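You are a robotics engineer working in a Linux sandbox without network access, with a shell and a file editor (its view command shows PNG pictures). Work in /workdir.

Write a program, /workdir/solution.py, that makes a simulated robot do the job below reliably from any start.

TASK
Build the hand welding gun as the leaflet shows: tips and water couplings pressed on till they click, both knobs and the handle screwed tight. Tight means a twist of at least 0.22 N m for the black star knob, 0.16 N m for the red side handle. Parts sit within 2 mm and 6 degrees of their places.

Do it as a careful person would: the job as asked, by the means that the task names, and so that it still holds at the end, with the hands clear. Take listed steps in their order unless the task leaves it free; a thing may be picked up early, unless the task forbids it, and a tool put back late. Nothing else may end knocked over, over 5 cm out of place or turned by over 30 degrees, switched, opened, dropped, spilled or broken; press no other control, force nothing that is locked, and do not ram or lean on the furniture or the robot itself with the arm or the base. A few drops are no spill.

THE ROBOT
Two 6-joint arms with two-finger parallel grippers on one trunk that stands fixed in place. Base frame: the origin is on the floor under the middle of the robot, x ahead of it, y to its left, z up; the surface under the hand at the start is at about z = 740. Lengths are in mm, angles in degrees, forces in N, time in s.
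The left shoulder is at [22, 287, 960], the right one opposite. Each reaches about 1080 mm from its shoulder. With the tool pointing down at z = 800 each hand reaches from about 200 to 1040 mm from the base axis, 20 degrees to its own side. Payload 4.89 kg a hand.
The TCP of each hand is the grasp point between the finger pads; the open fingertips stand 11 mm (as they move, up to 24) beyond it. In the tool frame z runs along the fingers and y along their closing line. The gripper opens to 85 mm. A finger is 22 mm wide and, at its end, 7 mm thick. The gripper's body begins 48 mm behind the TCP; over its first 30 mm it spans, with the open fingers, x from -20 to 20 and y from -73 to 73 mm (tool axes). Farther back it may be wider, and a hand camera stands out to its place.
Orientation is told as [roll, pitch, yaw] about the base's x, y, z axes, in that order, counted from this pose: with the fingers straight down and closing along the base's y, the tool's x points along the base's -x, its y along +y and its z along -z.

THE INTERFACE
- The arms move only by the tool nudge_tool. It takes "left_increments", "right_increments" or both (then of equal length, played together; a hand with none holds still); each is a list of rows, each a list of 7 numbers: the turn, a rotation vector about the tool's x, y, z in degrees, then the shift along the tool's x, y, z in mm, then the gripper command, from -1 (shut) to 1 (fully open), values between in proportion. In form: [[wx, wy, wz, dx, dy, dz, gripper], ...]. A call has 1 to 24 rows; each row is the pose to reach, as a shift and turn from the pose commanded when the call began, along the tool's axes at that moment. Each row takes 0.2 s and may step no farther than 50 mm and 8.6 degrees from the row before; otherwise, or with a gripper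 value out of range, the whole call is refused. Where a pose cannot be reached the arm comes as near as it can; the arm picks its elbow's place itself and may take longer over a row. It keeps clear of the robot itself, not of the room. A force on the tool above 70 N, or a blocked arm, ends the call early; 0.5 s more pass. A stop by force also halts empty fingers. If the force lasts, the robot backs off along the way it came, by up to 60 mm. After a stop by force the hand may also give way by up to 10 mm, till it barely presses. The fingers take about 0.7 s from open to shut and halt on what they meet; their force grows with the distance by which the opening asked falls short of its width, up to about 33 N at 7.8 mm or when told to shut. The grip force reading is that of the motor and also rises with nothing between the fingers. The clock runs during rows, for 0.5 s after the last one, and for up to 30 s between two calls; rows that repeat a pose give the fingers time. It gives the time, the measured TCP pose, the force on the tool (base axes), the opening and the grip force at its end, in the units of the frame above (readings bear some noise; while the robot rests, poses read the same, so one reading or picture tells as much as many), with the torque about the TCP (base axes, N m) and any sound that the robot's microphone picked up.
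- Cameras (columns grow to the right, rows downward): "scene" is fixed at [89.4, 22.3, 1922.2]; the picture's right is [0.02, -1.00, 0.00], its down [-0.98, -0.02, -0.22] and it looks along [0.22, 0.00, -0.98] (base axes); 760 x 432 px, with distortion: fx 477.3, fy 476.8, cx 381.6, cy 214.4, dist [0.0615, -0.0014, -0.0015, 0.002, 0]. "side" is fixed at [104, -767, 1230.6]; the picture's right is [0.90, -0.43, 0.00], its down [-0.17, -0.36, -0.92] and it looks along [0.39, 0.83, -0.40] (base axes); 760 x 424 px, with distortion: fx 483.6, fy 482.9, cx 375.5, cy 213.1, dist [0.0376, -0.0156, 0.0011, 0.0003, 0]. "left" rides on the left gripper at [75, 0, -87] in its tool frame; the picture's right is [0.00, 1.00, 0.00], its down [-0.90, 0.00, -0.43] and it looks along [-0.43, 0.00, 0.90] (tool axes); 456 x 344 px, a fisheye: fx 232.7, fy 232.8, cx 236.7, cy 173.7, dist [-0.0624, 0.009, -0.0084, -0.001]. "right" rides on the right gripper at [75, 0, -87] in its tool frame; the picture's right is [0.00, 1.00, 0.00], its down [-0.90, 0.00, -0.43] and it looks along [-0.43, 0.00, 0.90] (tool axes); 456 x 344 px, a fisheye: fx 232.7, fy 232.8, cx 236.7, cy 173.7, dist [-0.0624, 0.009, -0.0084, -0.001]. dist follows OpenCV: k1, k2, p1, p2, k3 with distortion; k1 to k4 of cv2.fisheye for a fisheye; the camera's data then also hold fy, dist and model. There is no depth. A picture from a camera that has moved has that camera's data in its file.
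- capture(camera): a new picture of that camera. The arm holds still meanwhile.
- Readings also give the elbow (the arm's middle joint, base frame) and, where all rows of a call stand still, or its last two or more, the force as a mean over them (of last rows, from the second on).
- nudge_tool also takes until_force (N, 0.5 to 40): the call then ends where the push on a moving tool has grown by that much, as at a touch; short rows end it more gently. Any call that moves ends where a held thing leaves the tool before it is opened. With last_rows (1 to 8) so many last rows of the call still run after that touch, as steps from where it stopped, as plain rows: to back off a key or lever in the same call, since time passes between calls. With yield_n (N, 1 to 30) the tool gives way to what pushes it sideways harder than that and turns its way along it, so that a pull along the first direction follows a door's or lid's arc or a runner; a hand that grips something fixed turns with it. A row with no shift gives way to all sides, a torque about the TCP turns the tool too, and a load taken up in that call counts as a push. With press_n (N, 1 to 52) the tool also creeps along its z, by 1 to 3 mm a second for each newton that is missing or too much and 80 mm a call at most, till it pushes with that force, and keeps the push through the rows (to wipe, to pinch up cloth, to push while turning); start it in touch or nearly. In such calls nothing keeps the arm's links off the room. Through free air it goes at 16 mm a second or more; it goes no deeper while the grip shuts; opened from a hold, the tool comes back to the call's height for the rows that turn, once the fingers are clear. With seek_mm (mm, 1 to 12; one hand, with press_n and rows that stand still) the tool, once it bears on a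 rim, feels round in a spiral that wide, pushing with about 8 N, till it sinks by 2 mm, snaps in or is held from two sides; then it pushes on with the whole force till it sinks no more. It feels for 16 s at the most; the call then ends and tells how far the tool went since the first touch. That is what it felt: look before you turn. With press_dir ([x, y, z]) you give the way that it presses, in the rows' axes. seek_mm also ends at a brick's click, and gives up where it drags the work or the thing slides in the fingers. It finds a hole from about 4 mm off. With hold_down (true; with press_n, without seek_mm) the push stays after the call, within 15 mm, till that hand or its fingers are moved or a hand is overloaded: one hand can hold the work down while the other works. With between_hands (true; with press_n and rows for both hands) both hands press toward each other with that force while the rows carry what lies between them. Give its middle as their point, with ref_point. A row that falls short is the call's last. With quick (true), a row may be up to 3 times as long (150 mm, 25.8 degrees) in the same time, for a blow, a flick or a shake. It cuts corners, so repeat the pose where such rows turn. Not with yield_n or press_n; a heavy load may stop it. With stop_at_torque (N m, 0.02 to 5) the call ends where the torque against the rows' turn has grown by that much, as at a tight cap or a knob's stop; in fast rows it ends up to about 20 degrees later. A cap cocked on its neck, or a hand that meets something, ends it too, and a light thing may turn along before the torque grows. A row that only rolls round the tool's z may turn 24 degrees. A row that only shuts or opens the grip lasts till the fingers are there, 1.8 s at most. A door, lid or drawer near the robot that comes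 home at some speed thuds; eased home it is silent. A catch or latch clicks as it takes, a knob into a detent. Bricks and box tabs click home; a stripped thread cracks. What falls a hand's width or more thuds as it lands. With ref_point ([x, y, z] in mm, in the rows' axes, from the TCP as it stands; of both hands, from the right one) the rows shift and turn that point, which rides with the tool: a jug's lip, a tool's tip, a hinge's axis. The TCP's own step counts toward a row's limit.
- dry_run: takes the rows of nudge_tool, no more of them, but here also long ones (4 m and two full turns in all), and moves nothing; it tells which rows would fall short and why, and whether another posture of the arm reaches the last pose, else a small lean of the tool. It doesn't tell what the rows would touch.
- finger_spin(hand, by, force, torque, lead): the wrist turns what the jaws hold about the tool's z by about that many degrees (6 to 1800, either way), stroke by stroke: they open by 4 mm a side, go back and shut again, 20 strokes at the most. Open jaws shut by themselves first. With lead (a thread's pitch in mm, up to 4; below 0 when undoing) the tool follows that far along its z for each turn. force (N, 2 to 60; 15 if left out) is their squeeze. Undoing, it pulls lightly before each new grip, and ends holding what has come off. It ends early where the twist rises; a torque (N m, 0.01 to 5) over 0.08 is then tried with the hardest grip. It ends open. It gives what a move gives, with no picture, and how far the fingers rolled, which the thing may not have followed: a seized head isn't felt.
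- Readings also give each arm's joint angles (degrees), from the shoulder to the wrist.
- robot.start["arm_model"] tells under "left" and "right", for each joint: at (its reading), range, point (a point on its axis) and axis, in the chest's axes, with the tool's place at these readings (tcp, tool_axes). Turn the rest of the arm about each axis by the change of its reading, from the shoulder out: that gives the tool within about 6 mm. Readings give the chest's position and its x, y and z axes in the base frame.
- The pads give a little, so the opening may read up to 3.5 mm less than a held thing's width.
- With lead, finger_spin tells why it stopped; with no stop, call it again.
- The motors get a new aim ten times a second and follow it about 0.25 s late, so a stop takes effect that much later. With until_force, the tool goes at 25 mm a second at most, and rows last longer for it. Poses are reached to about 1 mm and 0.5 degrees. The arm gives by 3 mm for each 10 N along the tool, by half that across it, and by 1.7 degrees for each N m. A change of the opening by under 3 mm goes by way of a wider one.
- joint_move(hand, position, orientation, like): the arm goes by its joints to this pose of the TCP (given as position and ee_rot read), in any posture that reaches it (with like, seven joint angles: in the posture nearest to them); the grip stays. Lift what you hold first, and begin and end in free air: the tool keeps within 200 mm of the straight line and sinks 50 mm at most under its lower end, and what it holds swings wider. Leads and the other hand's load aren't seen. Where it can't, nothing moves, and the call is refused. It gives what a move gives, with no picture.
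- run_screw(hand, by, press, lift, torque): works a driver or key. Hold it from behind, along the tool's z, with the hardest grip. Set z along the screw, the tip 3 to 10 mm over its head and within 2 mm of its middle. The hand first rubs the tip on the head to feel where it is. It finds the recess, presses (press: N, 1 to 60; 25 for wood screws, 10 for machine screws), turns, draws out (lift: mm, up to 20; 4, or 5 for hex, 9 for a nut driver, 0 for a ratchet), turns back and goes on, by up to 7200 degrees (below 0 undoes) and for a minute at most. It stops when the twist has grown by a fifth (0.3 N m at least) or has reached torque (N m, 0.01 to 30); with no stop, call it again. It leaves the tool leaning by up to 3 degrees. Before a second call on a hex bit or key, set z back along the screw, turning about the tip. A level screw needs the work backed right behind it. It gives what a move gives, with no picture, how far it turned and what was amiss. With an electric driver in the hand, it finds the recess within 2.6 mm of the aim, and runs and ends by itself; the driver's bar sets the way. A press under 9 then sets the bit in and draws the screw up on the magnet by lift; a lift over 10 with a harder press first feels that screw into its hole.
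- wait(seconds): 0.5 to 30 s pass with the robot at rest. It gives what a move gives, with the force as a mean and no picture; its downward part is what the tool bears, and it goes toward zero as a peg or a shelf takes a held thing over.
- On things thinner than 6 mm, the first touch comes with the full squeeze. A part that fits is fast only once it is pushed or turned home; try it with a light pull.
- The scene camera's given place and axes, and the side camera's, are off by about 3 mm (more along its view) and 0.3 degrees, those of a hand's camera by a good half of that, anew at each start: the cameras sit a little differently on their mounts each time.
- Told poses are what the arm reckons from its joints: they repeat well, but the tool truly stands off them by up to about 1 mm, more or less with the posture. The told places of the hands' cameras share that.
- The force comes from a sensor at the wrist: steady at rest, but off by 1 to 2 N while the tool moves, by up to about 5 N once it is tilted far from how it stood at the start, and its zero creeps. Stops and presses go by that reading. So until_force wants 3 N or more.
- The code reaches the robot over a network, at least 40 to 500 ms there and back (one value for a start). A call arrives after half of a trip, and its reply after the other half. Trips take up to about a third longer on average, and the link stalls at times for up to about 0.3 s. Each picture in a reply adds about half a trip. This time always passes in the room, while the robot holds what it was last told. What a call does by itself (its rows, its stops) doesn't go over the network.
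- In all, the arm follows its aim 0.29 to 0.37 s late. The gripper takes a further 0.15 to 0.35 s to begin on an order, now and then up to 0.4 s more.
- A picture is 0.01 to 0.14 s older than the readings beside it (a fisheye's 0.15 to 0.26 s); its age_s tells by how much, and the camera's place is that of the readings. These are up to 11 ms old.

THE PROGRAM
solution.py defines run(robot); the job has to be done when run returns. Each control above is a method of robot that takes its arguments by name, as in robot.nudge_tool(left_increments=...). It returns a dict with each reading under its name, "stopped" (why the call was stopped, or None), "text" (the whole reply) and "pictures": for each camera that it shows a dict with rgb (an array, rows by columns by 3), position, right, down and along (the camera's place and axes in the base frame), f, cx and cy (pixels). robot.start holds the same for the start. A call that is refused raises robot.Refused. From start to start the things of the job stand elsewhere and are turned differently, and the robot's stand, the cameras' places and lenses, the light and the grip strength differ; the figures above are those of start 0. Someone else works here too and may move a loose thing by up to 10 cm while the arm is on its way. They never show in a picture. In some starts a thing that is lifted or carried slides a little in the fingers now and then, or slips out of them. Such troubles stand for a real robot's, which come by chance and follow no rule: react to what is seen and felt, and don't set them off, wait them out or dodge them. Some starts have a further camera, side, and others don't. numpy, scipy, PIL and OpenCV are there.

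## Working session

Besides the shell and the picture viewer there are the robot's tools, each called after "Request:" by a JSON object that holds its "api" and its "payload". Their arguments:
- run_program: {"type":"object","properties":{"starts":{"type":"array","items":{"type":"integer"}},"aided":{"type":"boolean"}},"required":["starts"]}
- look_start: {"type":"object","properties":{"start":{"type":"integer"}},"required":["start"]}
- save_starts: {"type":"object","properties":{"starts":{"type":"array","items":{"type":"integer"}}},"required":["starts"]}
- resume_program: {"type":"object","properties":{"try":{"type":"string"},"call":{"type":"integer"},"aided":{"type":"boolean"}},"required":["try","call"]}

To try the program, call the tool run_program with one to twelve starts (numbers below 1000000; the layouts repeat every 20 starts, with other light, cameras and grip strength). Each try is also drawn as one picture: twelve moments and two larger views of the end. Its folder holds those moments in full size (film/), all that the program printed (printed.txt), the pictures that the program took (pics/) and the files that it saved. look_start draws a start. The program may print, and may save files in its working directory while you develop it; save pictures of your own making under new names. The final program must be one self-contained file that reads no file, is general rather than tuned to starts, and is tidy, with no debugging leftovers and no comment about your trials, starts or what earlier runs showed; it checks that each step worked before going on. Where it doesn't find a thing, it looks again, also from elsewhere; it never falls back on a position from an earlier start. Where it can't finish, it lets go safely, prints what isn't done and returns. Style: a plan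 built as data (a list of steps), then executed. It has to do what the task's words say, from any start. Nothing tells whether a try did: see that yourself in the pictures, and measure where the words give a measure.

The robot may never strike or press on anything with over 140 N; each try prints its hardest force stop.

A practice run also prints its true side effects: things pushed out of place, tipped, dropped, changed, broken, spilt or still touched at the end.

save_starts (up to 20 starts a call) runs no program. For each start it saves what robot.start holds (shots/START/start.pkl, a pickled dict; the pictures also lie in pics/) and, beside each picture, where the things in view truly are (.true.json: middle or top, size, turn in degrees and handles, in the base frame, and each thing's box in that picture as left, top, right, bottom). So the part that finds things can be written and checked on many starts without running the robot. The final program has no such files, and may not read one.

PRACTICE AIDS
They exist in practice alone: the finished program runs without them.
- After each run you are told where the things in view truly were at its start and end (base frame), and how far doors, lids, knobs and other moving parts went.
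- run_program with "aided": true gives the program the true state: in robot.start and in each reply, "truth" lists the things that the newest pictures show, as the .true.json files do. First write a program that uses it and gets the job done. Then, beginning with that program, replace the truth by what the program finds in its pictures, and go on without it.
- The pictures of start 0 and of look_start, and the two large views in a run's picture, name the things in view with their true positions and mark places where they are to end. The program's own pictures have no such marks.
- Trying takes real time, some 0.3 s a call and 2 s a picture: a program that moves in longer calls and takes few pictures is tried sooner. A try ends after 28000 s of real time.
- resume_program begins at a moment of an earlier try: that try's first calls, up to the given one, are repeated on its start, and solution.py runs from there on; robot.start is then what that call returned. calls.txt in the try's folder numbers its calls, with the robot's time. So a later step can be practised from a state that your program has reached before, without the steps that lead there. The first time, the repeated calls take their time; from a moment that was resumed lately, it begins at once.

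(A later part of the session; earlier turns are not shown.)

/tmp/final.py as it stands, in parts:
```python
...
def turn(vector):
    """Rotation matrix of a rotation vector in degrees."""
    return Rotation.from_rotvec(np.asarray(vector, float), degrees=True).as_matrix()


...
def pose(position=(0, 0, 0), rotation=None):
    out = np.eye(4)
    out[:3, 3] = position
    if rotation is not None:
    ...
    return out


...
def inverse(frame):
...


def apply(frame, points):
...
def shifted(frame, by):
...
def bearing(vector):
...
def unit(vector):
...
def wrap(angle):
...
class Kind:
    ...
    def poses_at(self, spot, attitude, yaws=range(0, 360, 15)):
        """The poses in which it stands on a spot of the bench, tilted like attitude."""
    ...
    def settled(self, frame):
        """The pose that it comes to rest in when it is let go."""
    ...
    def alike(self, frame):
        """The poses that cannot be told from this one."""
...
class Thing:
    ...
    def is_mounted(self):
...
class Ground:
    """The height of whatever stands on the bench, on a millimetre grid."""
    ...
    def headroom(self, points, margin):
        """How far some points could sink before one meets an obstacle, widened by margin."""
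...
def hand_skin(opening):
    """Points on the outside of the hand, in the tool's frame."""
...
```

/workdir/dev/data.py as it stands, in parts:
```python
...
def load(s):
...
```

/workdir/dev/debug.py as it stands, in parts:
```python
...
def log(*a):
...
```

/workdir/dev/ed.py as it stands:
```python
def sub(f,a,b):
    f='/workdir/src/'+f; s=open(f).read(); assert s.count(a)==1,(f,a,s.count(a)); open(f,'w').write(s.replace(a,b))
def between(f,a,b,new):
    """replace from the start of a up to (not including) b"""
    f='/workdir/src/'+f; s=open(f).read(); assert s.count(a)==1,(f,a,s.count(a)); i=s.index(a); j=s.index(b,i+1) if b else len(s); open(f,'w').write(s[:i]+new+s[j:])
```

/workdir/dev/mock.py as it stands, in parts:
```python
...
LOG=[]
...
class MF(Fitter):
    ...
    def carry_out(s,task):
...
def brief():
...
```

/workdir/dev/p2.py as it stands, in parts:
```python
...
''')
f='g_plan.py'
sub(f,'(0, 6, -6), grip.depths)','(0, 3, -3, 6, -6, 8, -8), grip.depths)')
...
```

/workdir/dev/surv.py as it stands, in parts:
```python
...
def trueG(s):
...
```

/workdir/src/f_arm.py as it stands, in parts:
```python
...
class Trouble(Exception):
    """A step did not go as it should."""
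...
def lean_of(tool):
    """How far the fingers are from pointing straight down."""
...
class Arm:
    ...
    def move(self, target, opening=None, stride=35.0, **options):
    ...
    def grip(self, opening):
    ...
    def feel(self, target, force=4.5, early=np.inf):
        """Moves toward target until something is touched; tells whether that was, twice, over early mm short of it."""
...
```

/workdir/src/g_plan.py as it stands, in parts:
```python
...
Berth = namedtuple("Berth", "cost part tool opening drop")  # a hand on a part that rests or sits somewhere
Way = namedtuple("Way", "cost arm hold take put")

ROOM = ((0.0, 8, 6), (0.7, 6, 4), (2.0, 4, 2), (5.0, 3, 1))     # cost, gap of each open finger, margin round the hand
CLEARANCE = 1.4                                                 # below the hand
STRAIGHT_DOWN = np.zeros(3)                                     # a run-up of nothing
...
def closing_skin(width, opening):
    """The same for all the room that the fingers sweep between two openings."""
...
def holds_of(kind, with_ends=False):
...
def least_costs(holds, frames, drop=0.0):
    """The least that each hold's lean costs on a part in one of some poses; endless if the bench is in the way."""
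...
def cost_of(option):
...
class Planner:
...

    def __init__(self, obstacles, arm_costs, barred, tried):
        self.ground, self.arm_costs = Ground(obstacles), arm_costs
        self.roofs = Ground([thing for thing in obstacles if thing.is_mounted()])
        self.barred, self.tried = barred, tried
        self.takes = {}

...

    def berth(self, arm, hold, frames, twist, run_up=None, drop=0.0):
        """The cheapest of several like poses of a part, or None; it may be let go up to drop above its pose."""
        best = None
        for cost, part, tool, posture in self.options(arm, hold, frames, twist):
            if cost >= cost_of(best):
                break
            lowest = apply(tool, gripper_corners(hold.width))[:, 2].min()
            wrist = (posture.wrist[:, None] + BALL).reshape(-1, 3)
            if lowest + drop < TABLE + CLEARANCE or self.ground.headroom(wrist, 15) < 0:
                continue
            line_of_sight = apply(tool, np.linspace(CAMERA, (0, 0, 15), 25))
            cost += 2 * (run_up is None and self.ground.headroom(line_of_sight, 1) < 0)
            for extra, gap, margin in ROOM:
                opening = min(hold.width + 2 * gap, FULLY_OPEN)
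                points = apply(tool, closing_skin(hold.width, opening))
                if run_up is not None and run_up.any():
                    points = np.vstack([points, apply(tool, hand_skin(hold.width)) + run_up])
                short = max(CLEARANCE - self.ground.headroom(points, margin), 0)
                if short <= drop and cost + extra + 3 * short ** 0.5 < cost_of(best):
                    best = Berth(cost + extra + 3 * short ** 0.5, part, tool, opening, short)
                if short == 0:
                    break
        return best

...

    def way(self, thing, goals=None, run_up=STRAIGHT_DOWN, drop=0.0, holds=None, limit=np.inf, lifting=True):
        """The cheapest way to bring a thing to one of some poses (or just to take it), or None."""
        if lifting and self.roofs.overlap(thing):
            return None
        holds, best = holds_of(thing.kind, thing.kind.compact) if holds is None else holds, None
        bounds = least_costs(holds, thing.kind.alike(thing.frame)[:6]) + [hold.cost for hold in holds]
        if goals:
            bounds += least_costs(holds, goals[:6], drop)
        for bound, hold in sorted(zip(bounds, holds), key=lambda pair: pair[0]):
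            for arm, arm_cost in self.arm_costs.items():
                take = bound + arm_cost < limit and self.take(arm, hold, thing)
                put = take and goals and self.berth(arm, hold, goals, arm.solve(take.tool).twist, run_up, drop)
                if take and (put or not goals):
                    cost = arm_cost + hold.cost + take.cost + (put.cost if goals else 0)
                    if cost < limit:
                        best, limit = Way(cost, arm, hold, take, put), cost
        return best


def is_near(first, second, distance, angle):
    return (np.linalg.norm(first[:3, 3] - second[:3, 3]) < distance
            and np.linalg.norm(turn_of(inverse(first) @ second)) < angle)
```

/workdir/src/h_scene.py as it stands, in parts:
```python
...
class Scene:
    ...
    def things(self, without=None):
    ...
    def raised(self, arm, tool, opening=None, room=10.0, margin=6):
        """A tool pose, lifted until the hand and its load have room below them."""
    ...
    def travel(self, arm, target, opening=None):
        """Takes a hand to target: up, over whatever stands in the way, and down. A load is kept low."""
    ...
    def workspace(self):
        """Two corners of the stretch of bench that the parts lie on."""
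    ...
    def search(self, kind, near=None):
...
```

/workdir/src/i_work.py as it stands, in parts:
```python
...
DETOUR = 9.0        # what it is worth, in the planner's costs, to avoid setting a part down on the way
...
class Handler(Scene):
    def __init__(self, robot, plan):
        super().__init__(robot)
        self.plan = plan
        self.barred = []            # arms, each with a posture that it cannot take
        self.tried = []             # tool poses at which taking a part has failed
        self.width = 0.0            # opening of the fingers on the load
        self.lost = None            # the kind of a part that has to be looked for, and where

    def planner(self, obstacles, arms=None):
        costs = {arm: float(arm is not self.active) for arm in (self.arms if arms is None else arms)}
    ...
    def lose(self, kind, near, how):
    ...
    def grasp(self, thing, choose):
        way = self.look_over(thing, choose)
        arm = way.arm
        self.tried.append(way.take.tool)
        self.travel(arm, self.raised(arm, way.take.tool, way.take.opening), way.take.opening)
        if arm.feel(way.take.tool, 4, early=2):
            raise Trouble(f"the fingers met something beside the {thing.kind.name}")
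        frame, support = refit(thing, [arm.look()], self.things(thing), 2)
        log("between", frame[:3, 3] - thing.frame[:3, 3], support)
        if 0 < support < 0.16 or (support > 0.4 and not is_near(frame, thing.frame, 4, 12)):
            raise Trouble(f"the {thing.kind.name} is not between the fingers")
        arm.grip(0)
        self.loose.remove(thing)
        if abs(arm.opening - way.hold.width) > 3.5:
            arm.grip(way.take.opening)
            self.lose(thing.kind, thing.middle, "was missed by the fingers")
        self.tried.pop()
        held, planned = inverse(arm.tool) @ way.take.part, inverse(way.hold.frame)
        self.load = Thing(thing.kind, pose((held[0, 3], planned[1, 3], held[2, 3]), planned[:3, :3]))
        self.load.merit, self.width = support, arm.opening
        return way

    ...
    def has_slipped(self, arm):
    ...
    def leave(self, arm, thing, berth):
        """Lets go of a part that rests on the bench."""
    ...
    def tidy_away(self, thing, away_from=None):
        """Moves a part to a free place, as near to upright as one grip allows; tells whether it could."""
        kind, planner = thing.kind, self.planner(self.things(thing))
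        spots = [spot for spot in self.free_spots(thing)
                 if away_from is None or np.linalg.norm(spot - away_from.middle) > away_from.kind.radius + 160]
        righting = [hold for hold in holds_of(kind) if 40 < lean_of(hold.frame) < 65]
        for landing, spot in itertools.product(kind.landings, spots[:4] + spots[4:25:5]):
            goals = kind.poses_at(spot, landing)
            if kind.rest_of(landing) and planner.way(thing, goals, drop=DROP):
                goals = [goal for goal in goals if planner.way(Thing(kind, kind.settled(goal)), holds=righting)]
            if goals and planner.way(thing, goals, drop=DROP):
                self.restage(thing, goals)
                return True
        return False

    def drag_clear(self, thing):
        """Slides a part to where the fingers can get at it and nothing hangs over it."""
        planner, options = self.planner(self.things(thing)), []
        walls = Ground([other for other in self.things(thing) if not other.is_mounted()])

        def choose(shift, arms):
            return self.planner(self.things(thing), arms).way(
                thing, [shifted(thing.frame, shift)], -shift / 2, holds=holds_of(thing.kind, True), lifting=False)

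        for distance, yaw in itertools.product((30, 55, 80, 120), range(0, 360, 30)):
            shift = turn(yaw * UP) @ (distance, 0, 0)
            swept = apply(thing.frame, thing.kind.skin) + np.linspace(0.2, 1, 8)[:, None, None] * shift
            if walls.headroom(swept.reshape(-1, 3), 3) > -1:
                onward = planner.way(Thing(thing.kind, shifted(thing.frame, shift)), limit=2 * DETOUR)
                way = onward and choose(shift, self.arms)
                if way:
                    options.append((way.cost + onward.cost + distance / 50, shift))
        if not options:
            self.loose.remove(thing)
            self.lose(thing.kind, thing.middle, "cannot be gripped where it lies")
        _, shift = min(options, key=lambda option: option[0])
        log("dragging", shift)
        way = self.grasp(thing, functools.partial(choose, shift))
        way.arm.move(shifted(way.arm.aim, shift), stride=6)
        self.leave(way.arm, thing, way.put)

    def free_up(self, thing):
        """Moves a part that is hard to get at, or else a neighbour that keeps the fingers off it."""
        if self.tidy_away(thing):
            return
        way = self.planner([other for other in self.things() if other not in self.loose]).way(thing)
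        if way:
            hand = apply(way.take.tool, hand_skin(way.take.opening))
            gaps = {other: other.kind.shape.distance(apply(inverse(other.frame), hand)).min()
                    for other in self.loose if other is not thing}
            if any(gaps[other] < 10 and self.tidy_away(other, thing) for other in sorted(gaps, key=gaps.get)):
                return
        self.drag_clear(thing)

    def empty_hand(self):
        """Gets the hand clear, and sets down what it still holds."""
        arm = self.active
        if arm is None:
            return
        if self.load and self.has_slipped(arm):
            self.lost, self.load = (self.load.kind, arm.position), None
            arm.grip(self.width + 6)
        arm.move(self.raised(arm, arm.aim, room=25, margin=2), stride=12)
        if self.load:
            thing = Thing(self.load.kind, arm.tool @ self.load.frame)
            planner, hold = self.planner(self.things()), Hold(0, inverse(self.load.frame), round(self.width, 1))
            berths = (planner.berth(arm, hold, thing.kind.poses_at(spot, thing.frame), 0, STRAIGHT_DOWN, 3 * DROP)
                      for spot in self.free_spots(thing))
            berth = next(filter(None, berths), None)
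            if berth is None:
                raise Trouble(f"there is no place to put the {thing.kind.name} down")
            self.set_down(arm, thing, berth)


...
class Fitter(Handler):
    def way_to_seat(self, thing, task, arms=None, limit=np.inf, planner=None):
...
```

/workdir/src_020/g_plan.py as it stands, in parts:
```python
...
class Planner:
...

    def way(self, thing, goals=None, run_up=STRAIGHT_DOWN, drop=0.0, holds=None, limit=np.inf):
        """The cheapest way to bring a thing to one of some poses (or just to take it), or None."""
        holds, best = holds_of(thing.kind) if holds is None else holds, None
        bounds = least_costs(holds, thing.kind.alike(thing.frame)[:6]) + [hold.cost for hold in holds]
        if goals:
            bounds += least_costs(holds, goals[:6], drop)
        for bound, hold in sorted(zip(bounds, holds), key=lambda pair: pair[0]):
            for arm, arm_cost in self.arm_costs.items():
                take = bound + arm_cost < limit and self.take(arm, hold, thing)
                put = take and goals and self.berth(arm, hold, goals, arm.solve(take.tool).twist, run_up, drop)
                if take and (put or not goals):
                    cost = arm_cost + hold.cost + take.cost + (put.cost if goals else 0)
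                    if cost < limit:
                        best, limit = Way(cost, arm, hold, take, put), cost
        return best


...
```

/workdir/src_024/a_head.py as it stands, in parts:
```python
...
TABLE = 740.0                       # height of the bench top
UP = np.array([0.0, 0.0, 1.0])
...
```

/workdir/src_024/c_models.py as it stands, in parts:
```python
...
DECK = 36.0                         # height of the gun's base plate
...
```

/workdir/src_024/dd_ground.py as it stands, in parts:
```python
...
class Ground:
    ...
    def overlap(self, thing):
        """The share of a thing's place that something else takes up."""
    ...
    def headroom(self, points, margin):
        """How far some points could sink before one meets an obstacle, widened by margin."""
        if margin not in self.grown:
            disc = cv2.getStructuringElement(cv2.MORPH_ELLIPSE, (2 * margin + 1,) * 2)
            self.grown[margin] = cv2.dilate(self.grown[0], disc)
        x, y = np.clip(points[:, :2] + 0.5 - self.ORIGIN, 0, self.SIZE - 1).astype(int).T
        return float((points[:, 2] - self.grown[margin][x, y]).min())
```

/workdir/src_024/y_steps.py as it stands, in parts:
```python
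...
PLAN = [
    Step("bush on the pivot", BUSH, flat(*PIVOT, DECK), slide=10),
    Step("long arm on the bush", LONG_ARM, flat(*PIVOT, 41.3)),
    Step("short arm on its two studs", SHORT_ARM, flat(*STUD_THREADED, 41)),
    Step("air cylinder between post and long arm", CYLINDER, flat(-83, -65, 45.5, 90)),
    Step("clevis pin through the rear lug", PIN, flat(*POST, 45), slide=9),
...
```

```bash
cd /workdir/dev; cat > cover.py <<'EOF'
from mock import *
def case(seed):
    rng=np.random.default_rng(seed); ks=list({k%20:k for k in W}.values()); k=ks[rng.integers(len(ks))]; i=rng.integers(20)
    f=MF(k)
    for task in PLAN[:i]:
        spares=[t for t in f.loose if t.kind is task.kind]; f.loose.remove(spares[rng.integers(len(spares))]); f.mounted.append((task.kind,task.seat))
    task=PLAN[i]; spares=[t for t in f.loose if t.kind is task.kind]; thing=spares[rng.integers(len(spares))]
    walls=Ground([t for t in f.things(thing) if not t.is_mounted()]); full=Ground(f.things(thing)); lo,hi=f.workspace()
    for _ in range(50):
        shift=turn(rng.uniform(0,360)*UP)@(rng.uniform(40,100),0,0)
        frame=thing.kind.settled(shifted(thing.frame,shift)); pts=apply(frame,thing.kind.skin); m=apply(frame,thing.kind.middle)
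        if walls.headroom(pts*(1,1,0)+TABLE*UP,3)>=0 and m[0]>lo[0]+30 and (pts[:,2].max()<TABLE+39 or full.headroom(pts*(1,1,0)+TABLE*UP,3)>=0): break
    else: return None
    thing.frame=frame
    for t in spares:
        if t is not thing: f.loose.remove(t)
    return f,k,task,thing
def one(seed):
    c=case(seed)
    if not c: return 'none'
    f,k,task,thing=c; LOG.clear(); t0=time.time()
    if f.way_to_seat(thing,task): return 'direct'
    where=apply(inverse(f.jig.frame),thing.middle)[:2].round()
    try: f.carry_out(task); res='OK'
    except Trouble as e: res='FAILED'
    except Exception:
        import traceback; res='CRASH '+traceback.format_exc()[-500:]
    if res!='OK' or 'dragging' in ' '.join(LOG): print(seed,k,task.name[:22],where,res,f'{time.time()-t0:.0f}s',brief()[:200],flush=True)
    return res[:6]
if __name__=='__main__':
    import multiprocessing as mp, collections
    seeds=range(int(sys.argv[1]),int(sys.argv[2])) if sys.argv[1]!='l' else list(map(int,sys.argv[2:]))
    with mp.Pool(2) as p: print(collections.Counter(p.map(one,seeds,1)))
EOF
export OMP_NUM_THREADS=1 OPENBLAS_NUM_THREADS=1; time timeout 570 python3 cover.py 0 500
```

```text
19 31 collar on the bus bar' [132. -92.] FAILED 43s detour inf False; TROUBLE the steel collar cannot be gripped where it lies
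49 40 collar on the long arm [ 128. -103.] FAILED 71s detour inf False; TROUBLE the steel collar cannot be gripped where it lies
253 31 clevis pin through the [ 123. -103.] FAILED 69s detour inf False; TROUBLE the clevis pin cannot be gripped where it lies
324 47 clevis pin through the [130.  -6.] FAILED 84s detour inf False; TROUBLE the clevis pin cannot be gripped where it lies
Counter({'direct': 487, 'OK': 9, 'FAILED': 4})
real	6m34.253s
user	12m28.233s
sys	0m24.143s
```

```bash
cd /workdir/dev; cat > t67.py <<'EOF'
import os
from t38 import *
n=0;runs=0
for d in sorted(glob.glob('/workdir/runs/0[12]*')):
    r=int(os.path.basename(d)[:3])
    if r not in (17,18,19,20,21,22,24,29) or not os.path.exists(d+'/log.txt'): continue
    s=int(d.split('start')[1]); G=trueG(s%20); L=open(d+'/log.txt').read().split('\n'); runs+=1
    if any('DROPPING' in l for l in L): continue
    for i,l in enumerate(L):
        if l.startswith('TROUBLE') and ('left the tool' in l or 'left the fingers' in l):
            p=[x for x in L[:i] if x.startswith('  #')][-1]; pos=np.array(re.search(r'p=\[([^\]]*)\]',p)[1].split(),float)
            step_=[x for x in L[:i] if x.startswith('==')][-1]
            nxt=next((x for x in L[i:] if x.startswith(('refound','==')) or 'nowhere' in x),'')
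            g=apply(inverse(G),pos); over=-200<g[0]<130 and -150<g[1]<35
            m=re.search(r'refound .*?\[([^\]]*)\]',nxt); 
            print(r,s,step_[3:18],g.round(),'OVER' if over else '',apply(inverse(G),np.array(m[1].split(),float)).round() if m else nxt[:50]); n+=1
print(n,runs)
EOF
python3 t67.py
```

```text
17 41 clevis pin thro [453. -10.  74.]  [422.  24.  18.]
17 47 long arm on the [-176. -170.  141.]  [-249. -214.   20.]
17 49 bush on the piv [ 380. -260.   57.]  [ 375. -260.   10.]
17 49 bush on the piv [ 380. -260.   57.]  [ 375. -260.   10.]
17 49 air cylinder be [-466.  -47.   56.]  [-472.  -47.   20.]
20 63 bush on the piv [130.   8. 148.] OVER [266.  17.  10.]
20 63 bush on the piv [266.  17.  58.]  [267.  17.  10.]
20 63 red coupling [ 202. -200.   64.]  [ 202. -201.   20.]
20 64 spacer on the p [137. 126.  58.]  [145. 132.  13.]
20 71 spacer on the p [ 200. -157.  147.]  [ 328. -196.   13.]
20 77 short arm on it [-313. -127.  140.]  [-365. -108.    8.]
20 77 short arm on it [-366. -117.   52.]  [-365. -107.    8.]
20 78 short arm on it [-285. -107.  143.]  [-394. -155.    8.]
20 79 bush on the piv [  2.  -0. 142.] OVER [41. 65. 10.]
20 79 long arm on the [ -90. -115.  142.] OVER [-196. -197.   20.]
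20 79 tip on the shor [126. -90. 101.] OVER [137.  93.   8.]
24 106 blue coupling [ 469. -113.   65.]  [ 492. -142.    9.]
24 107 clevis pin thro [-29.  67. 146.]  [-72. 167.   9.]
24 107 clevis pin thro [ 40. 110.  44.]  [ 32. 126.   9.]
24 107 blue coupling [338.  15. 129.]  [450.  31.   9.]
24 108 short arm on it [-249. -128.  132.]  [-354. -127.    8.]
24 108 shunt on its tw [-408.  122.   43.]  [-406.  107.    7.]
24 110 clevis pin thro [281. 110.  74.]  [277. 118.   9.]
24 110 collar on the l [ 196. -129.   88.]  [ 267. -196.    6.]
24 111 side handle [ 37.  75. 126.]  [58. 79. 43.]
29 124 clevis pin thro [  42. -140.  140.] OVER [ 148. -144.    9.]
29 124 clevis pin thro [ 189. -156.   75.]  [184. -96.   9.]
29 128 shunt on its tw [-168.   45.  120.]  [-310.  117.    7.]
29 129 knob on the piv [132. -56. 126.]  [ 257. -207.   14.]
29 130 tip on the shor [119. -64.  84.] OVER [  95. -165.    8.]
29 130 red coupling [179. -62.  65.]  [182. -68.  20.]
29 132 knob on the piv [ 380. -141.   55.]  [ 379. -139.   11.]
29 132 tip on the long [120. -48.  71.] OVER [134.  54.   8.]
33 61
```

```bash
cd /workdir/dev; cp -r ../src ../src_029; python3 - <<'EOF'
from ed import *
sub('dd_ground.py','''        return float((points[:, 2] - self.grown[margin][x, y]).min())
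''','''        return float((points[:, 2] - self.grown[margin][x, y]).min(initial=np.inf))


class Undercroft:
    """Like Ground, but the room under the gun's overhanging arms counts as free."""

    def __init__(self, things):
        self.high, self.low = Ground(things), Ground([thing for thing in things if not thing.is_mounted()])

    def headroom(self, points, margin):
        below = points[:, 2] < TABLE + DECK + 2
        return min(self.low.headroom(points[below], margin), self.high.headroom(points[~below], margin))
''')
sub('g_plan.py','''Way = namedtuple("Way", "cost arm hold take put")
''','''Way = namedtuple("Way", "cost arm hold take put roofed", defaults=(False,))     # roofed: no room above the take
''')
sub('g_plan.py','''    def __init__(self, obstacles, arm_costs, barred, tried):
        self.ground, self.arm_costs = Ground(obstacles), arm_costs
        self.roofs = Ground([thing for thing in obstacles if thing.is_mounted()])
''','''    def __init__(self, obstacles, arm_costs, barred, tried):
        self.obstacles, self.arm_costs = obstacles, arm_costs
        self.ground, self.roofs = Ground(obstacles), Ground([thing for thing in obstacles if thing.is_mounted()])
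''')
sub('g_plan.py','''    def berth(self, arm, hold, frames, twist, run_up=None, drop=0.0):
        """The cheapest of several like poses of a part, or None; it may be let go up to drop above its pose."""
        best = None
''','''    def berth(self, arm, hold, frames, twist, run_up=None, drop=0.0, ground=None):
        """The cheapest of several like poses of a part, or None; it may be let go up to drop above its pose."""
        best, ground = None, ground or self.ground
''')
sub('g_plan.py','''                short = max(CLEARANCE - self.ground.headroom(points, margin), 0)
''','''                short = max(CLEARANCE - ground.headroom(points, margin), 0)
''')
sub('g_plan.py','''holds=None, limit=np.inf, lifting=True):''','''holds=None, limit=np.inf):''')
sub('g_plan.py','''        if lifting and self.roofs.overlap(thing):''','''        if self.roofs.overlap(thing):''')
sub('g_plan.py','''                        best, limit = Way(cost, arm, hold, take, put), cost
        return best
''','''                        best, limit = Way(cost, arm, hold, take, put), cost
        return best

    def way_to_drag(self, thing, shifts):
        """The cheapest way to slide a thing by one of some shifts, each given with its cost; or None.

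        Under an overhang the open fingers first slide in by the way that the thing is to come out.
        """
        holds, frames, best = holds_of(thing.kind, True), thing.kind.alike(thing.frame), None
        undercroft = Undercroft(self.obstacles)
        bounds = 2 * least_costs(holds, frames[:6]) + [hold.cost for hold in holds] + min(cost for cost, _ in shifts)
        ranked = sorted(zip(bounds, holds), key=lambda pair: pair[0])
        for (bound, hold), (arm, arm_cost), part in itertools.product(ranked, self.arm_costs.items(), frames):
            take = bound + arm_cost < cost_of(best) and self.berth(arm, hold, [part], 0, ground=undercroft)
            if not take:
                continue
            roofed = self.ground.headroom(apply(take.tool, closing_skin(hold.width, take.opening)), 1) < CLEARANCE
            for shift_cost, shift in shifts:
                cost = arm_cost + hold.cost + take.cost + shift_cost
                handy = cost < cost_of(best) and not (roofed and abs(unit(shift) @ take.tool[:3, 1]) > 0.14)
                put = handy and self.berth(arm, hold, [shifted(part, shift)], 0, STRAIGHT_DOWN)
                if put and cost + put.cost < cost_of(best):
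                    opening = min(take.opening, put.opening)
                    swept = sweep_of(apply(take.tool, closing_skin(hold.width, opening)), shift)
                    if undercroft.headroom(swept, 1) >= CLEARANCE:
                        best = Way(cost + put.cost, arm, hold, take._replace(opening=opening), put, roofed)
        return best


def sweep_of(points, shift):
    """The places that some points pass on a straight way."""
    return (points + np.linspace(0.15, 1, 8)[:, None, None] * shift).reshape(-1, 3)
''')
between('i_work.py','''        planner, options = self.planner(self.things(thing)), []''','''    def free_up(self''','''        planner, undercroft, shifts = self.planner(self.things(thing)), Undercroft(self.things(thing)), []
        for distance, yaw in itertools.product((30, 55, 80, 120), range(0, 360, 15)):
            shift = turn(yaw * UP) @ (distance, 0, 0)
            if undercroft.headroom(sweep_of(apply(thing.frame, thing.kind.skin), shift), 3) > -1:
                onward = planner.way(Thing(thing.kind, shifted(thing.frame, shift)), limit=2 * DETOUR)
                shifts += [(onward.cost + distance / 50, shift)] if onward else []
        if not shifts or not planner.way_to_drag(thing, shifts):
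            self.loose.remove(thing)
            self.lose(thing.kind, thing.middle, "cannot be gripped where it lies")
        way = self.grasp(thing, lambda arms: self.planner(self.things(thing), arms).way_to_drag(thing, shifts))
        log("dragging", way.put.tool[:3, 3] - way.take.tool[:3, 3], way.roofed)
        way.arm.move(way.put.tool, stride=6)
        self.way_out = None
        self.leave(way.arm, thing, way.put)

''')
sub('i_work.py','''        self.travel(arm, self.raised(arm, way.take.tool, way.take.opening), way.take.opening)
        if arm.feel(way.take.tool, 4, early=2):
            raise Trouble(f"the fingers met something beside the {thing.kind.name}")
''','''        stops = [way.put.tool] * way.roofed + [way.take.tool]
        self.travel(arm, self.raised(arm, stops[0], way.take.opening), way.take.opening)
        for stop in stops:
            if arm.feel(stop, 4, early=2):
                raise Trouble(f"the fingers met something beside the {thing.kind.name}")
            self.way_out = stops[0] if way.roofed else None
''')
sub('i_work.py','''        self.lost = None            # the kind of a part that has to be looked for, and where
''','''        self.lost = None            # the kind of a part that has to be looked for, and where
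        self.way_out = None         # the tool pose to go back to from under an overhang
''')
sub('i_work.py','''        if self.load and self.has_slipped(arm):
            self.lost, self.load = (self.load.kind, arm.position), None
            arm.grip(self.width + 6)
''','''        if self.load and self.has_slipped(arm):
            self.lost, self.load = (self.load.kind, arm.position), None
            arm.grip(self.width + 6)
        if self.way_out is not None:
            arm.feel(self.way_out, 8)
            self.way_out = None
''')
EOF
grep -n "lifting" ../src/*.py; export OMP_NUM_THREADS=1 OPENBLAS_NUM_THREADS=1; time timeout 570 python3 cover.py l 19 49 253 324
```

```text
19 31 collar on the bus bar' [132. -92.] FAILED 19s detour inf False; TROUBLE the steel collar cannot be gripped where it lies
253 31 clevis pin through the [ 123. -103.] FAILED 12s detour inf False; TROUBLE the clevis pin cannot be gripped where it lies
49 40 collar on the long arm [ 128. -103.] OK 34s detour inf False; steel col:l20/l45; dragging [  0. -30.   0.] True
324 47 clevis pin through the [130.  -6.] OK 18s detour inf False; clevis pi:l13/l30; dragging [  0. -30.   0.] True
Counter({'FAILED': 2, 'OK': 2})
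real	0m50.017s
user	1m22.246s
sys	0m1.661s
```

```bash
cd /workdir/dev; cat > t68.py <<'EOF'
from cover import *
for seed in map(int,sys.argv[1:]):
    f,k,task,thing=case(seed); I=inverse(f.jig.frame)
    print(seed,task.name,apply(I,thing.middle),[(t.kind.name,apply(I,t.middle).round()) for t in f.fixed+f.loose if t is not thing and np.linalg.norm(t.middle-thing.middle)<130])
    planner, undercroft, shifts = f.planner(f.things(thing)), Undercroft(f.things(thing)), []
    for distance, yaw in itertools.product((30, 55, 80, 120), range(0, 360, 15)):
        shift = turn(yaw * UP) @ (distance, 0, 0)
        if undercroft.headroom(sweep_of(apply(thing.frame, thing.kind.skin), shift), 3) > -1:
            onward = planner.way(Thing(thing.kind, shifted(thing.frame, shift)), limit=2 * DETOUR)
            shifts.append((distance,int(wrap(yaw+90)),round(cost_of(onward),1)))
    print([(a,b,float(c)) for a,b,c in shifts])
    T=[]
    for hold in holds_of(thing.kind,True):
        for part in thing.kind.alike(thing.frame):
            for arm in f.arms:
                b=planner.berth(arm,hold,[part],0,ground=undercroft)
                if b: T.append((round(float(b.cost+hold.cost),1),arm.side,round(bearing((I@b.tool)[:3,0])),round(lean_of(b.tool)),round(b.opening)))
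    print(len(T),sorted(T)[:12])
EOF
python3 t68.py 19 253
```

```text
19 collar on the bus bar's stud [131.86 -92.32   5.9 ] [('rack', array([214., -16.,  14.])), ('nylon spacer', array([ 182., -206.,   13.])), ('tip', array([  82., -211.,   16.])), ('blue coupling', array([159., -72.,  20.]))]
[(30, 90, inf), (30, 105, inf), (30, -105, inf), (30, -90, inf), (30, -75, 3.5), (30, -60, 2.9), (30, -45, 3.0), (30, -30, 3.7), (30, -15, 5.0), (55, 90, 6.7), (55, -90, 0.5), (55, -75, 0.1), (55, -60, 0.1), (55, -45, 0.1), (55, -30, 0.6), (80, 90, inf), (80, -90, 0.0), (80, -75, 0.0), (80, -60, 0.0), (80, -45, 0.1), (80, -30, 0.0), (120, 90, 3.5), (120, -90, 0.1), (120, -45, 0.0), (120, -30, 0.0)]
0 []
253 clevis pin through the rod's eye [ 122.55 -102.88   18.  ] [('tray', array([  60., -211.,    6.])), ('rack', array([214., -16.,  14.])), ('nylon spacer', array([ 182., -206.,   13.])), ('tip', array([  82., -211.,   16.])), ('steel collar', array([159., -32.,   6.])), ('steel collar', array([146.,   9.,   6.])), ('blue coupling', array([159., -72.,  20.]))]
[(30, 90, 2.2), (30, 105, 3.2), (30, -105, 2.4), (30, -90, 1.1), (30, -75, 0.5), (30, -60, 0.5), (30, -45, 0.3), (30, -30, 0.2), (30, -15, 0.8), (30, 0, 2.4), (30, 15, 4.9), (30, 60, 2.1), (30, 75, 3.5), (55, 90, 0.0), (55, -90, 0.0), (55, -75, 0.0), (55, -60, 0.0), (55, -45, 0.0), (55, -30, 0.0), (55, -15, 0.0), (55, 0, 1.2), (55, 75, 0.1), (80, 90, inf), (80, -90, 0.0), (80, -75, 0.0), (80, -60, 0.1), (80, -45, 0.0), (80, -30, 0.0), (80, -15, 0.0), (120, 90, inf), (120, -90, 0.0), (120, -75, 0.0), (120, -45, 0.0), (120, -30, 0.0), (120, -15, 0.0)]
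0 []
```

```bash
cd /workdir/dev; python3 - <<'EOF'
from ed import *
sub('i_work.py','''        """Slides a part to where the fingers can get at it and nothing hangs over it."""''',
'''        """Slides a part to where the fingers can get at it and nothing hangs over it; tells whether it could."""''')
sub('i_work.py','''            self.loose.remove(thing)
            self.lose(thing.kind, thing.middle, "cannot be gripped where it lies")
        way = self.grasp(''','''            return False
        way = self.grasp(''')
sub('i_work.py','''        self.way_out = None
        self.leave(way.arm, thing, way.put)
''','''        self.way_out = None
        self.leave(way.arm, thing, way.put)
        return True

    def make_room(self, thing, points, room):
        """Moves away the neighbour of a part that is nearest to some points; tells whether there was one to move."""
        gaps = {other: other.kind.shape.distance(apply(inverse(other.frame), points)).min()
                for other in self.loose if other is not thing}
        return any(gaps[other] < room and self.tidy_away(other, thing) for other in sorted(gaps, key=gaps.get))
''')
between('i_work.py','''        if self.tidy_away(thing):
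            return
''','''    def empty_hand''','''        way = self.planner([other for other in self.things() if other not in self.loose]).way(thing)
        if not (self.tidy_away(thing)
                or (way and self.make_room(thing, apply(way.take.tool, hand_skin(way.take.opening)), 10))
                or self.drag_clear(thing)
                or self.make_room(thing, apply(thing.frame, thing.kind.skin), 70)):
            self.loose.remove(thing)
            self.lose(thing.kind, thing.middle, "cannot be gripped where it lies")

''')
s=open('cover.py').read()
s=s.replace("        frame=thing.kind.settled(shifted(thing.frame,shift));","""        frame=thing.kind.settled(shifted(thing.frame,shift))
        if seed>=10000:
            kind=thing.kind; spot=apply(f.jig.frame,(rng.uniform(112,145),rng.uniform(-135,25),0))
            rest=kind.rests[rng.integers(len(kind.rests))]
            frame=kind.poses_at(spot,rest,[rng.uniform(0,360)])[0]
        if 1:
           """).replace("            pts=apply(frame,thing.kind.skin); m=","            pts=apply(frame,thing.kind.skin); m=")
s=s.replace("i=rng.integers(20)\n","i=rng.integers(20) if seed<10000 else rng.choice([4,5,7,8,9,10,11,13,14,15,16,18,19])\n")
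open('cover.py','w').write(s)
EOF
sed -n 8,22p cover.py; export OMP_NUM_THREADS=1 OPENBLAS_NUM_THREADS=1; time timeout 570 python3 cover.py l 19 253 $(seq 10000 10029)
```

```text
    walls=Ground([t for t in f.things(thing) if not t.is_mounted()]); full=Ground(f.things(thing)); lo,hi=f.workspace()
    for _ in range(50):
        shift=turn(rng.uniform(0,360)*UP)@(rng.uniform(40,100),0,0)
        frame=thing.kind.settled(shifted(thing.frame,shift))
        if seed>=10000:
            kind=thing.kind; spot=apply(f.jig.frame,(rng.uniform(112,145),rng.uniform(-135,25),0))
            rest=kind.rests[rng.integers(len(kind.rests))]
            frame=kind.poses_at(spot,rest,[rng.uniform(0,360)])[0]
        if 1:
            pts=apply(frame,thing.kind.skin); m=apply(frame,thing.kind.middle)
        if walls.headroom(pts*(1,1,0)+TABLE*UP,3)>=0 and m[0]>lo[0]+30 and (pts[:,2].max()<TABLE+39 or full.headroom(pts*(1,1,0)+TABLE*UP,3)>=0): break
    else: return None
    thing.frame=frame
    for t in spares:
        if t is not thing: f.loose.remove(t)
253 31 clevis pin through the [ 123. -103.] FAILED 34s detour inf False; detour inf False; detour inf False; TROUBLE the clevis pin cannot be gripped where it lies
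19 31 collar on the bus bar' [132. -92.] OK 46s detour inf False; detour inf False; steel col:r11/l15; dragging [  7.8 -29.    0. ] True; steel col:r0/l0
10002 49 knob on the threaded s [133.  19.] OK 11s detour inf False; star knob:r4/l0; dragging [ 26. -15.   0.] False
10004 46 tip on the short arm [124. -47.] FAILED 6s detour inf False; TROUBLE the tip cannot be gripped where it lies
10003 45 knob on the threaded s [143. -76.] OK 32s detour inf False; star knob:l12/l30; dragging [-21.2 -21.2   0. ] False; detour inf False; dragging [-26. -15.   0.] False; detour inf False; star knob:r24/l60; detour inf True; star knob:r14/l45; sta
10005 45 collar on the long arm [129. -73.] OK 44s detour inf False; steel col:l16/l30; dragging [  7.8 -29.    0. ] True
10006 45 clevis pin through the [127. -99.] OK 35s detour inf False; clevis pi:l14/l30; dragging [  7.8 -29.    0. ] True; detour inf True; clevis pi:l16/l45; detour 24.6 False; clevis pi:l25/l30; detour drop 8.9
10007 22 tip on the short arm [ 119. -131.] OK 56s detour inf False; detour inf False; tip:l20/l45; dragging [ -7.8 -29.    0. ] True; detour 18.6 False; OOR; tip:r20/l60
10008 47 knob on the pivot [141.  -1.] OK 50s detour inf False; star knob:l8/l15; dragging [ 26. -15.   0.] False; detour inf False; dragging [29.   7.8  0. ] False; detour inf False; dragging [30.  0.  0.] False; detour inf False; dragging [ 7.8
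10011 36 spacer on the threaded [135.  16.] OK 9s detour inf False; nylon spa:l11/l15; dragging [80.  0.  0.] False; detour 16.7 False; nylon spa:l17/l30
10009 38 spacer on the threaded [127. -24.] OK 15s detour inf False; nylon spa:l7/l0; dragging [ -7.8 -29.    0. ] False
10017 50 knob on the pivot [ 133. -127.] OK 10s detour inf False; star knob:l4/l0; dragging [-30.   0.   0.] False
10019 55 knob on the threaded s [142.   6.] OK 12s detour inf False; star knob:l5/l0; dragging [ 26. -15.   0.] False
10015 39 spacer on the threaded [122. -66.] OK 69s detour inf False; detour inf False; nylon spa:l15/l45; dragging [  0. -30.   0.] True
10020 22 clevis pin through the [ 122. -105.] FAILED 19s detour inf False; detour inf False; detour inf False; TROUBLE the clevis pin cannot be gripped where it lies
10023 41 knob on the threaded s [134. -48.] FAILED 18s detour inf False; detour inf False; TROUBLE the star knob cannot be gripped where it lies
10025 48 knob on the threaded s [142. -91.] OK 11s detour inf False; dragging [-15. -26.   0.] False
10027 41 collar on the bus bar' [134. -48.] FAILED 30s detour inf False; TROUBLE the steel collar cannot be gripped where it lies
10026 31 red coupling [131. -53.] OK 66s detour inf False; detour inf False; red coupl:l9/l15; dragging [  0. -30.   0.] True
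10028 44 collar on the bus bar' [127.  15.] OK 45s detour inf False; detour inf False; steel col:r10/l0; dragging [ 26. -15.   0.] False; steel col:r0/l0
Counter({'OK': 21, 'direct': 6, 'FAILED': 5})
real	6m13.463s
user	12m8.118s
sys	0m10.488s
```

```bash
cd /workdir; for d in runs/029_*; do echo $d $(grep -c "torque asked for" $d/log.txt) $(grep -c "heard: snap" $d/log.txt) $(grep -o "^spun [0-9.]*" $d/log.txt | cut -d' ' -f2 | tr '\n' ' '); done; awk '/== blue coupling/,0' runs/029_start127/log.txt | cut -c1-170 | tail -22; grep -A2 "heard: snap" runs/029_start12[4-6]/log.txt | cut -c1-170 | grep -v "^--" | cut -d/ -f3- | head -40
```

```text
runs/029_start124 3 4 1100.0 2000.0 2200.0 980.0 1880.0 2182.0 1030.0 1068.0
runs/029_start125 3 4 1110.0 2010.0 2191.0 1050.0 1950.0 2177.0 1020.0 1059.0
runs/029_start126 3 4 1110.0 2010.0 2212.0 1100.0 2000.0 2181.0 1020.0 1058.0
runs/029_start127 3 4 1090.0 1990.0 2191.0 1030.0 1930.0 2182.0 1070.0 1070.0
runs/029_start128 3 4 1090.0 1990.0 2190.0 1060.0 1960.0 2205.0 1033.0
runs/029_start129 3 4 1150.0 2050.0 2176.0 1060.0 1970.0 2206.0 1060.0 1068.0
runs/029_start130 3 4 1030.0 1930.0 2207.0 1030.0 1930.0 2181.0 1033.0
runs/029_start131 3 4 1090.0 1990.0 2193.0 1030.0 1930.0 2184.0 1070.0 1070.0
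runs/029_start132 3 4 1100.0 2000.0 2204.0 1100.0 2000.0 2181.0 980.0 1062.0
runs/029_start133 3 4 980.0 1880.0 2184.0 1040.0 1940.0 2167.0 1024.0
runs/029_start134 3 4 1080.0 1980.0 2206.0 1090.0 1990.0 2195.0 1023.0
runs/029_start135 0 0
  #498 t=1207.8 r p=[426.5 365.1 860.9] r=[1.0, -31.1, 44.4] F=[-0.3  0.2  1.3] T=[-0.09  0.01 -0.05] w=18.7 g=28.8 the right tool went since the first touch: [0.8, 1.9, 
sought [1.8  2.07 3.48]
  #499 t=1209.0 r p=[426.4 365.  860.2] r=[1.0, -31.5, 44.3] F=[-1.2 -2.2 10.2] T=[-0.02 -0.02 -0.01] w=18.7 g=29.2
pressed 12 [1.7  1.97 2.78] False
  #500 t=1210.2 r p=[426.5 364.9 855.9] r=[1.0, -31.5, 44.3] F=[-0.9 -1.7  9.5] T=[-0.01 -0.04  0.  ] w=18.7 g=28.4 heard: snap
pressed 17 [ 1.8   1.87 -1.52] True
  #501 t=1211.3 r p=[426.5 364.9 855.9] r=[1.0, -31.6, 44.3] F=[-1.4 -2.4 12.7] T=[-0.06 -0.06 -0.03] w=18.7 g=29.0
  #502 t=1213.1 r p=[426.5 364.9 855.8] r=[1.0, -31.6, 44.3] F=[-0.3 -0.2  0.8] T=[-0.06  0.05 -0.02] w=30.4 g=0.0
  #503 t=1214.8 r p=[426.9 365.7 903.7] r=[0.8, -31.1, 44.4] F=[-0.2 -0.1  0.1] T=[-0.01  0.01 -0.03] w=30.4 g=0.1
  view 134
placed [0.09 0.08 0.  ] -0.0 0.69
squaring (np.float64(1.9485985680282332), 34.7, -45.036507570342515)
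  #506 t=1220.2 r p=[437.5 377.6 890.3] r=[0.0, -0.1, 135.0] F=[-0.1 -0.4  1. ] T=[0.08 0.02 0.  ] w=34.3 g=0.1
  #507 t=1222.6 r p=[437.9 378.  860.4] r=[0.1, -0.1, 135.0] F=[ 0.3 -0.5  1.1] T=[ 0.06  0.06 -0.02] w=34.3 g=0.1
  #508 t=1224.0 r p=[437.5 377.7 860.6] r=[0.2, -0.1, 135.0] F=[-1.3 -2.1  1.4] T=[-0.04  0.12 -0.02] w=18.7 g=29.2
  #509 t=1225.1 r p=[437.4 377.6 860.5] r=[-0.1, -0.1, 135.0] F=[-1.8 -3.5 12.6] T=[-0.1   0.16 -0.04] w=18.7 g=29.0
  #510 t=1226.9 r p=[437.4 377.6 860.5] r=[0.0, -0.1, 135.0] F=[ 0.3 -0.3  0.9] T=[ 0.02  0.06 -0.04] w=34.3 g=0.1
  #511 t=1228.7 r p=[437.7 378.4 908.1] r=[0.0, -0.1, 135.0] F=[ 0.  -0.5  0.1] T=[ 0.06  0.03 -0.04] w=34.3 g=0.0
  view 135
  #513 t=1230.2 r p=[437.7 378.4 908. ] r=[0.0, -0.1, 135.0] F=[ 0.2 -0.3  0.4] T=[ 0.02  0.04 -0.03] w=34.3 g=0.0
  #514 t=1236.5 r p=[ 393.1 -353.1  998. ] r=[0.3, 0.0, 57.6] F=[ 0.2 -0.1  0.7] T=[-0.01  0.06 -0.01] w=85.3 g=0.0
  #515 t=1241.0 r p=[  78.4 -769.1 1040.8] r=[-0.2, -0.5, -0.3] F=[ 0.8 -0.2  0.2] T=[ 0.01  0.14 -0.02] w=85.3 g=0.1
log.txt:  #492 t=1206.1 l p=[466.2  50.8 810.8] r=[0.0, -0.6, 179.9] F=[-11.9  -0.1   2.6] T=[0.05 0.13 0.02] w=15.5 g=40.6 heard: snap
log.txt-pressed 17 [ 0.9  -0.64  0.08] True
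log.txt-  #493 t=1207.3 l p=[466.3  50.9 810.8] r=[0.1, -0.7, 179.9] F=[-14.2  -1.4   2.7] T=[0.06 0.2  0.03] w=15.5 g=40.8
log.txt:  #522 t=1260.2 l p=[416.8  50.9 810.9] r=[-0.2, 0.6, -179.8] F=[ 8.2  0.  -1.8] T=[ 0.01 -0.18  0.01] w=15.5 g=40.8 heard: snap
log.txt-pressed 12 [0.5  0.06 0.11] True
log.txt-  #523 t=1261.4 l p=[415.1  51.  811. ] r=[-0.2, 0.8, -179.8] F=[11.2  0.1 -2.1] T=[ 0.12 -0.22 -0.01] w=15.5 g=41.0
log.txt:  #565 t=1409.3 l p=[428.2 326.9 861.2] r=[0.3, -0.1, 29.8] F=[-4.2  2.4 10.9] T=[ 0.11  0.08 -0.02] w=18.8 g=40.4 heard: snap
log.txt-pressed 17 [0.29 0.27 0.17] True
log.txt-  #566 t=1410.5 l p=[428.2 327.  861.2] r=[0.2, -0.1, 29.8] F=[-4.1 -0.1 14.2] T=[ 0.09  0.1  -0.01] w=18.8 g=40.8
log.txt:  #587 t=1440.8 l p=[388.2 326.9 861. ] r=[-0.2, -0.3, 29.9] F=[0.3 0.8 8.9] T=[ 0.05 -0.06 -0.01] w=18.8 g=41.1 heard: snap
log.txt-pressed 17 [0.51 0.5  0.18] True
log.txt-  #588 t=1442.0 l p=[388.2 326.9 861. ] r=[-0.2, -0.3, 29.9] F=[-0.8  1.1 14.1] T=[ 0.    0.   -0.01] w=18.8 g=41.0
log.txt:  #413 t=1155.9 r p=[561.5 -48.8 811.5] r=[-0.1, 0.4, 0.0] F=[-7.6 -1.2  2.3] T=[-0.05  0.14 -0.02] w=15.6 g=26.1 heard: snap
log.txt-pressed 17 [-0.23  0.33 -0.15] True
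log.txt-  #414 t=1157.3 r p=[563.  -48.8 811.4] r=[-0.1, 0.5, 0.0] F=[-9.1 -1.5  3.4] T=[-0.07  0.24 -0.04] w=15.6 g=26.7
log.txt:  #436 t=1193.5 r p=[512.9 -49.1 809.9] r=[-0.1, -1.5, 0.3] F=[ 8.4  0.7 -0.5] T=[ 0.03 -0.13 -0.01] w=16.0 g=26.2 heard: snap
log.txt-pressed 12 [-0.08  0.06  0.73] True
log.txt-  #437 t=1194.9 r p=[512.  -49.1 809.9] r=[-0.1, -1.6, 0.3] F=[11.   1.2 -1.7] T=[-0.02 -0.22 -0.01] w=16.0 g=25.8
log.txt:  #478 t=1343.1 r p=[528.2 227.  861.6] r=[-0.1, -0.2, 30.1] F=[-2.8 -3.3 10.5] T=[0.01 0.   0.01] w=18.8 g=26.1 heard: snap
log.txt-pressed 12 [-0.12  0.48  0.25] True
log.txt-  #479 t=1344.4 r p=[528.3 227.1 861.5] r=[-0.1, -0.3, 30.1] F=[-3.2 -3.7 13.4] T=[-0.04  0.05 -0.01] w=18.8 g=26.1
log.txt:  #499 t=1386.3 r p=[488.5 226.5 860.9] r=[-0.5, 0.1, 135.1] F=[ 0.2  0.2 -0.3] T=[ 0.03 -0.04  0.01] w=18.8 g=25.8 the right tool went since th
log.txt-sought [-0.29  0.06  0.34]
log.txt-  #500 t=1387.6 r p=[488.6 226.6 860.4] r=[-0.6, 0.1, 135.1] F=[-3.2 -3.6 17.4] T=[-0.13  0.05  0.02] w=18.8 g=25.8
log.txt:  #449 t=1144.1 r p=[466.5 -48.6 810.6] r=[0.4, 0.4, 0.0] F=[-10.9   3.9   1.8] T=[0.02 0.1  0.03] w=16.1 g=23.4 heard: snap
log.txt-pressed 23 [ 0.58  0.41 -0.29] True
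log.txt-  #450 t=1145.2 r p=[467.2 -48.5 810.7] r=[0.4, 0.6, 0.1] F=[-11.6   4.6  -0.7] T=[0.01 0.21 0.05] w=16.1 g=22.6
log.txt:  #471 t=1170.6 r p=[417.6 -49.5 811. ] r=[0.0, -0.6, -0.2] F=[ 7.6  1.3 -2.5] T=[-0.07 -0.26  0.02] w=16.1 g=22.6 heard: snap
log.txt-pressed 12 [ 0.69 -0.3   0.04] True
log.txt-  #472 t=1171.7 r p=[417.1 -49.4 811.1] r=[-0.1, -0.9, -0.2] F=[13.9  1.1 -4. ] T=[-0.1  -0.3   0.02] w=16.1 g=22.8
log.txt:  #513 t=1312.5 r p=[427.2 227.4 861.5] r=[0.0, -0.3, 30.1] F=[-1.5 -1.1  9.3] T=[-0.18  0.06  0.03] w=18.9 g=22.6 heard: snap
log.txt-pressed 12 [0.17 0.11 0.11] True
log.txt-  #514 t=1313.7 r p=[427.1 227.5 861.4] r=[0.0, -0.3, 30.1] F=[-2.4 -2.3 13.6] T=[-0.21  0.06  0.04] w=18.9 g=22.9
log.txt:  #534 t=1343.4 r p=[388.2 227.8 861.4] r=[0.2, 0.1, 30.0] F=[-1.6 -1.9  9.3] T=[-0.2   0.06  0.03] w=18.9 g=22.9 heard: snap
log.txt-pressed 12 [-0.08  0.21  0.21] True
log.txt-  #535 t=1344.6 r p=[388.2 227.8 861.4] r=[0.1, 0.1, 30.0] F=[-2.3 -2.7 12.7] T=[-0.24  0.06  0.04] w=18.9 g=22.4
```

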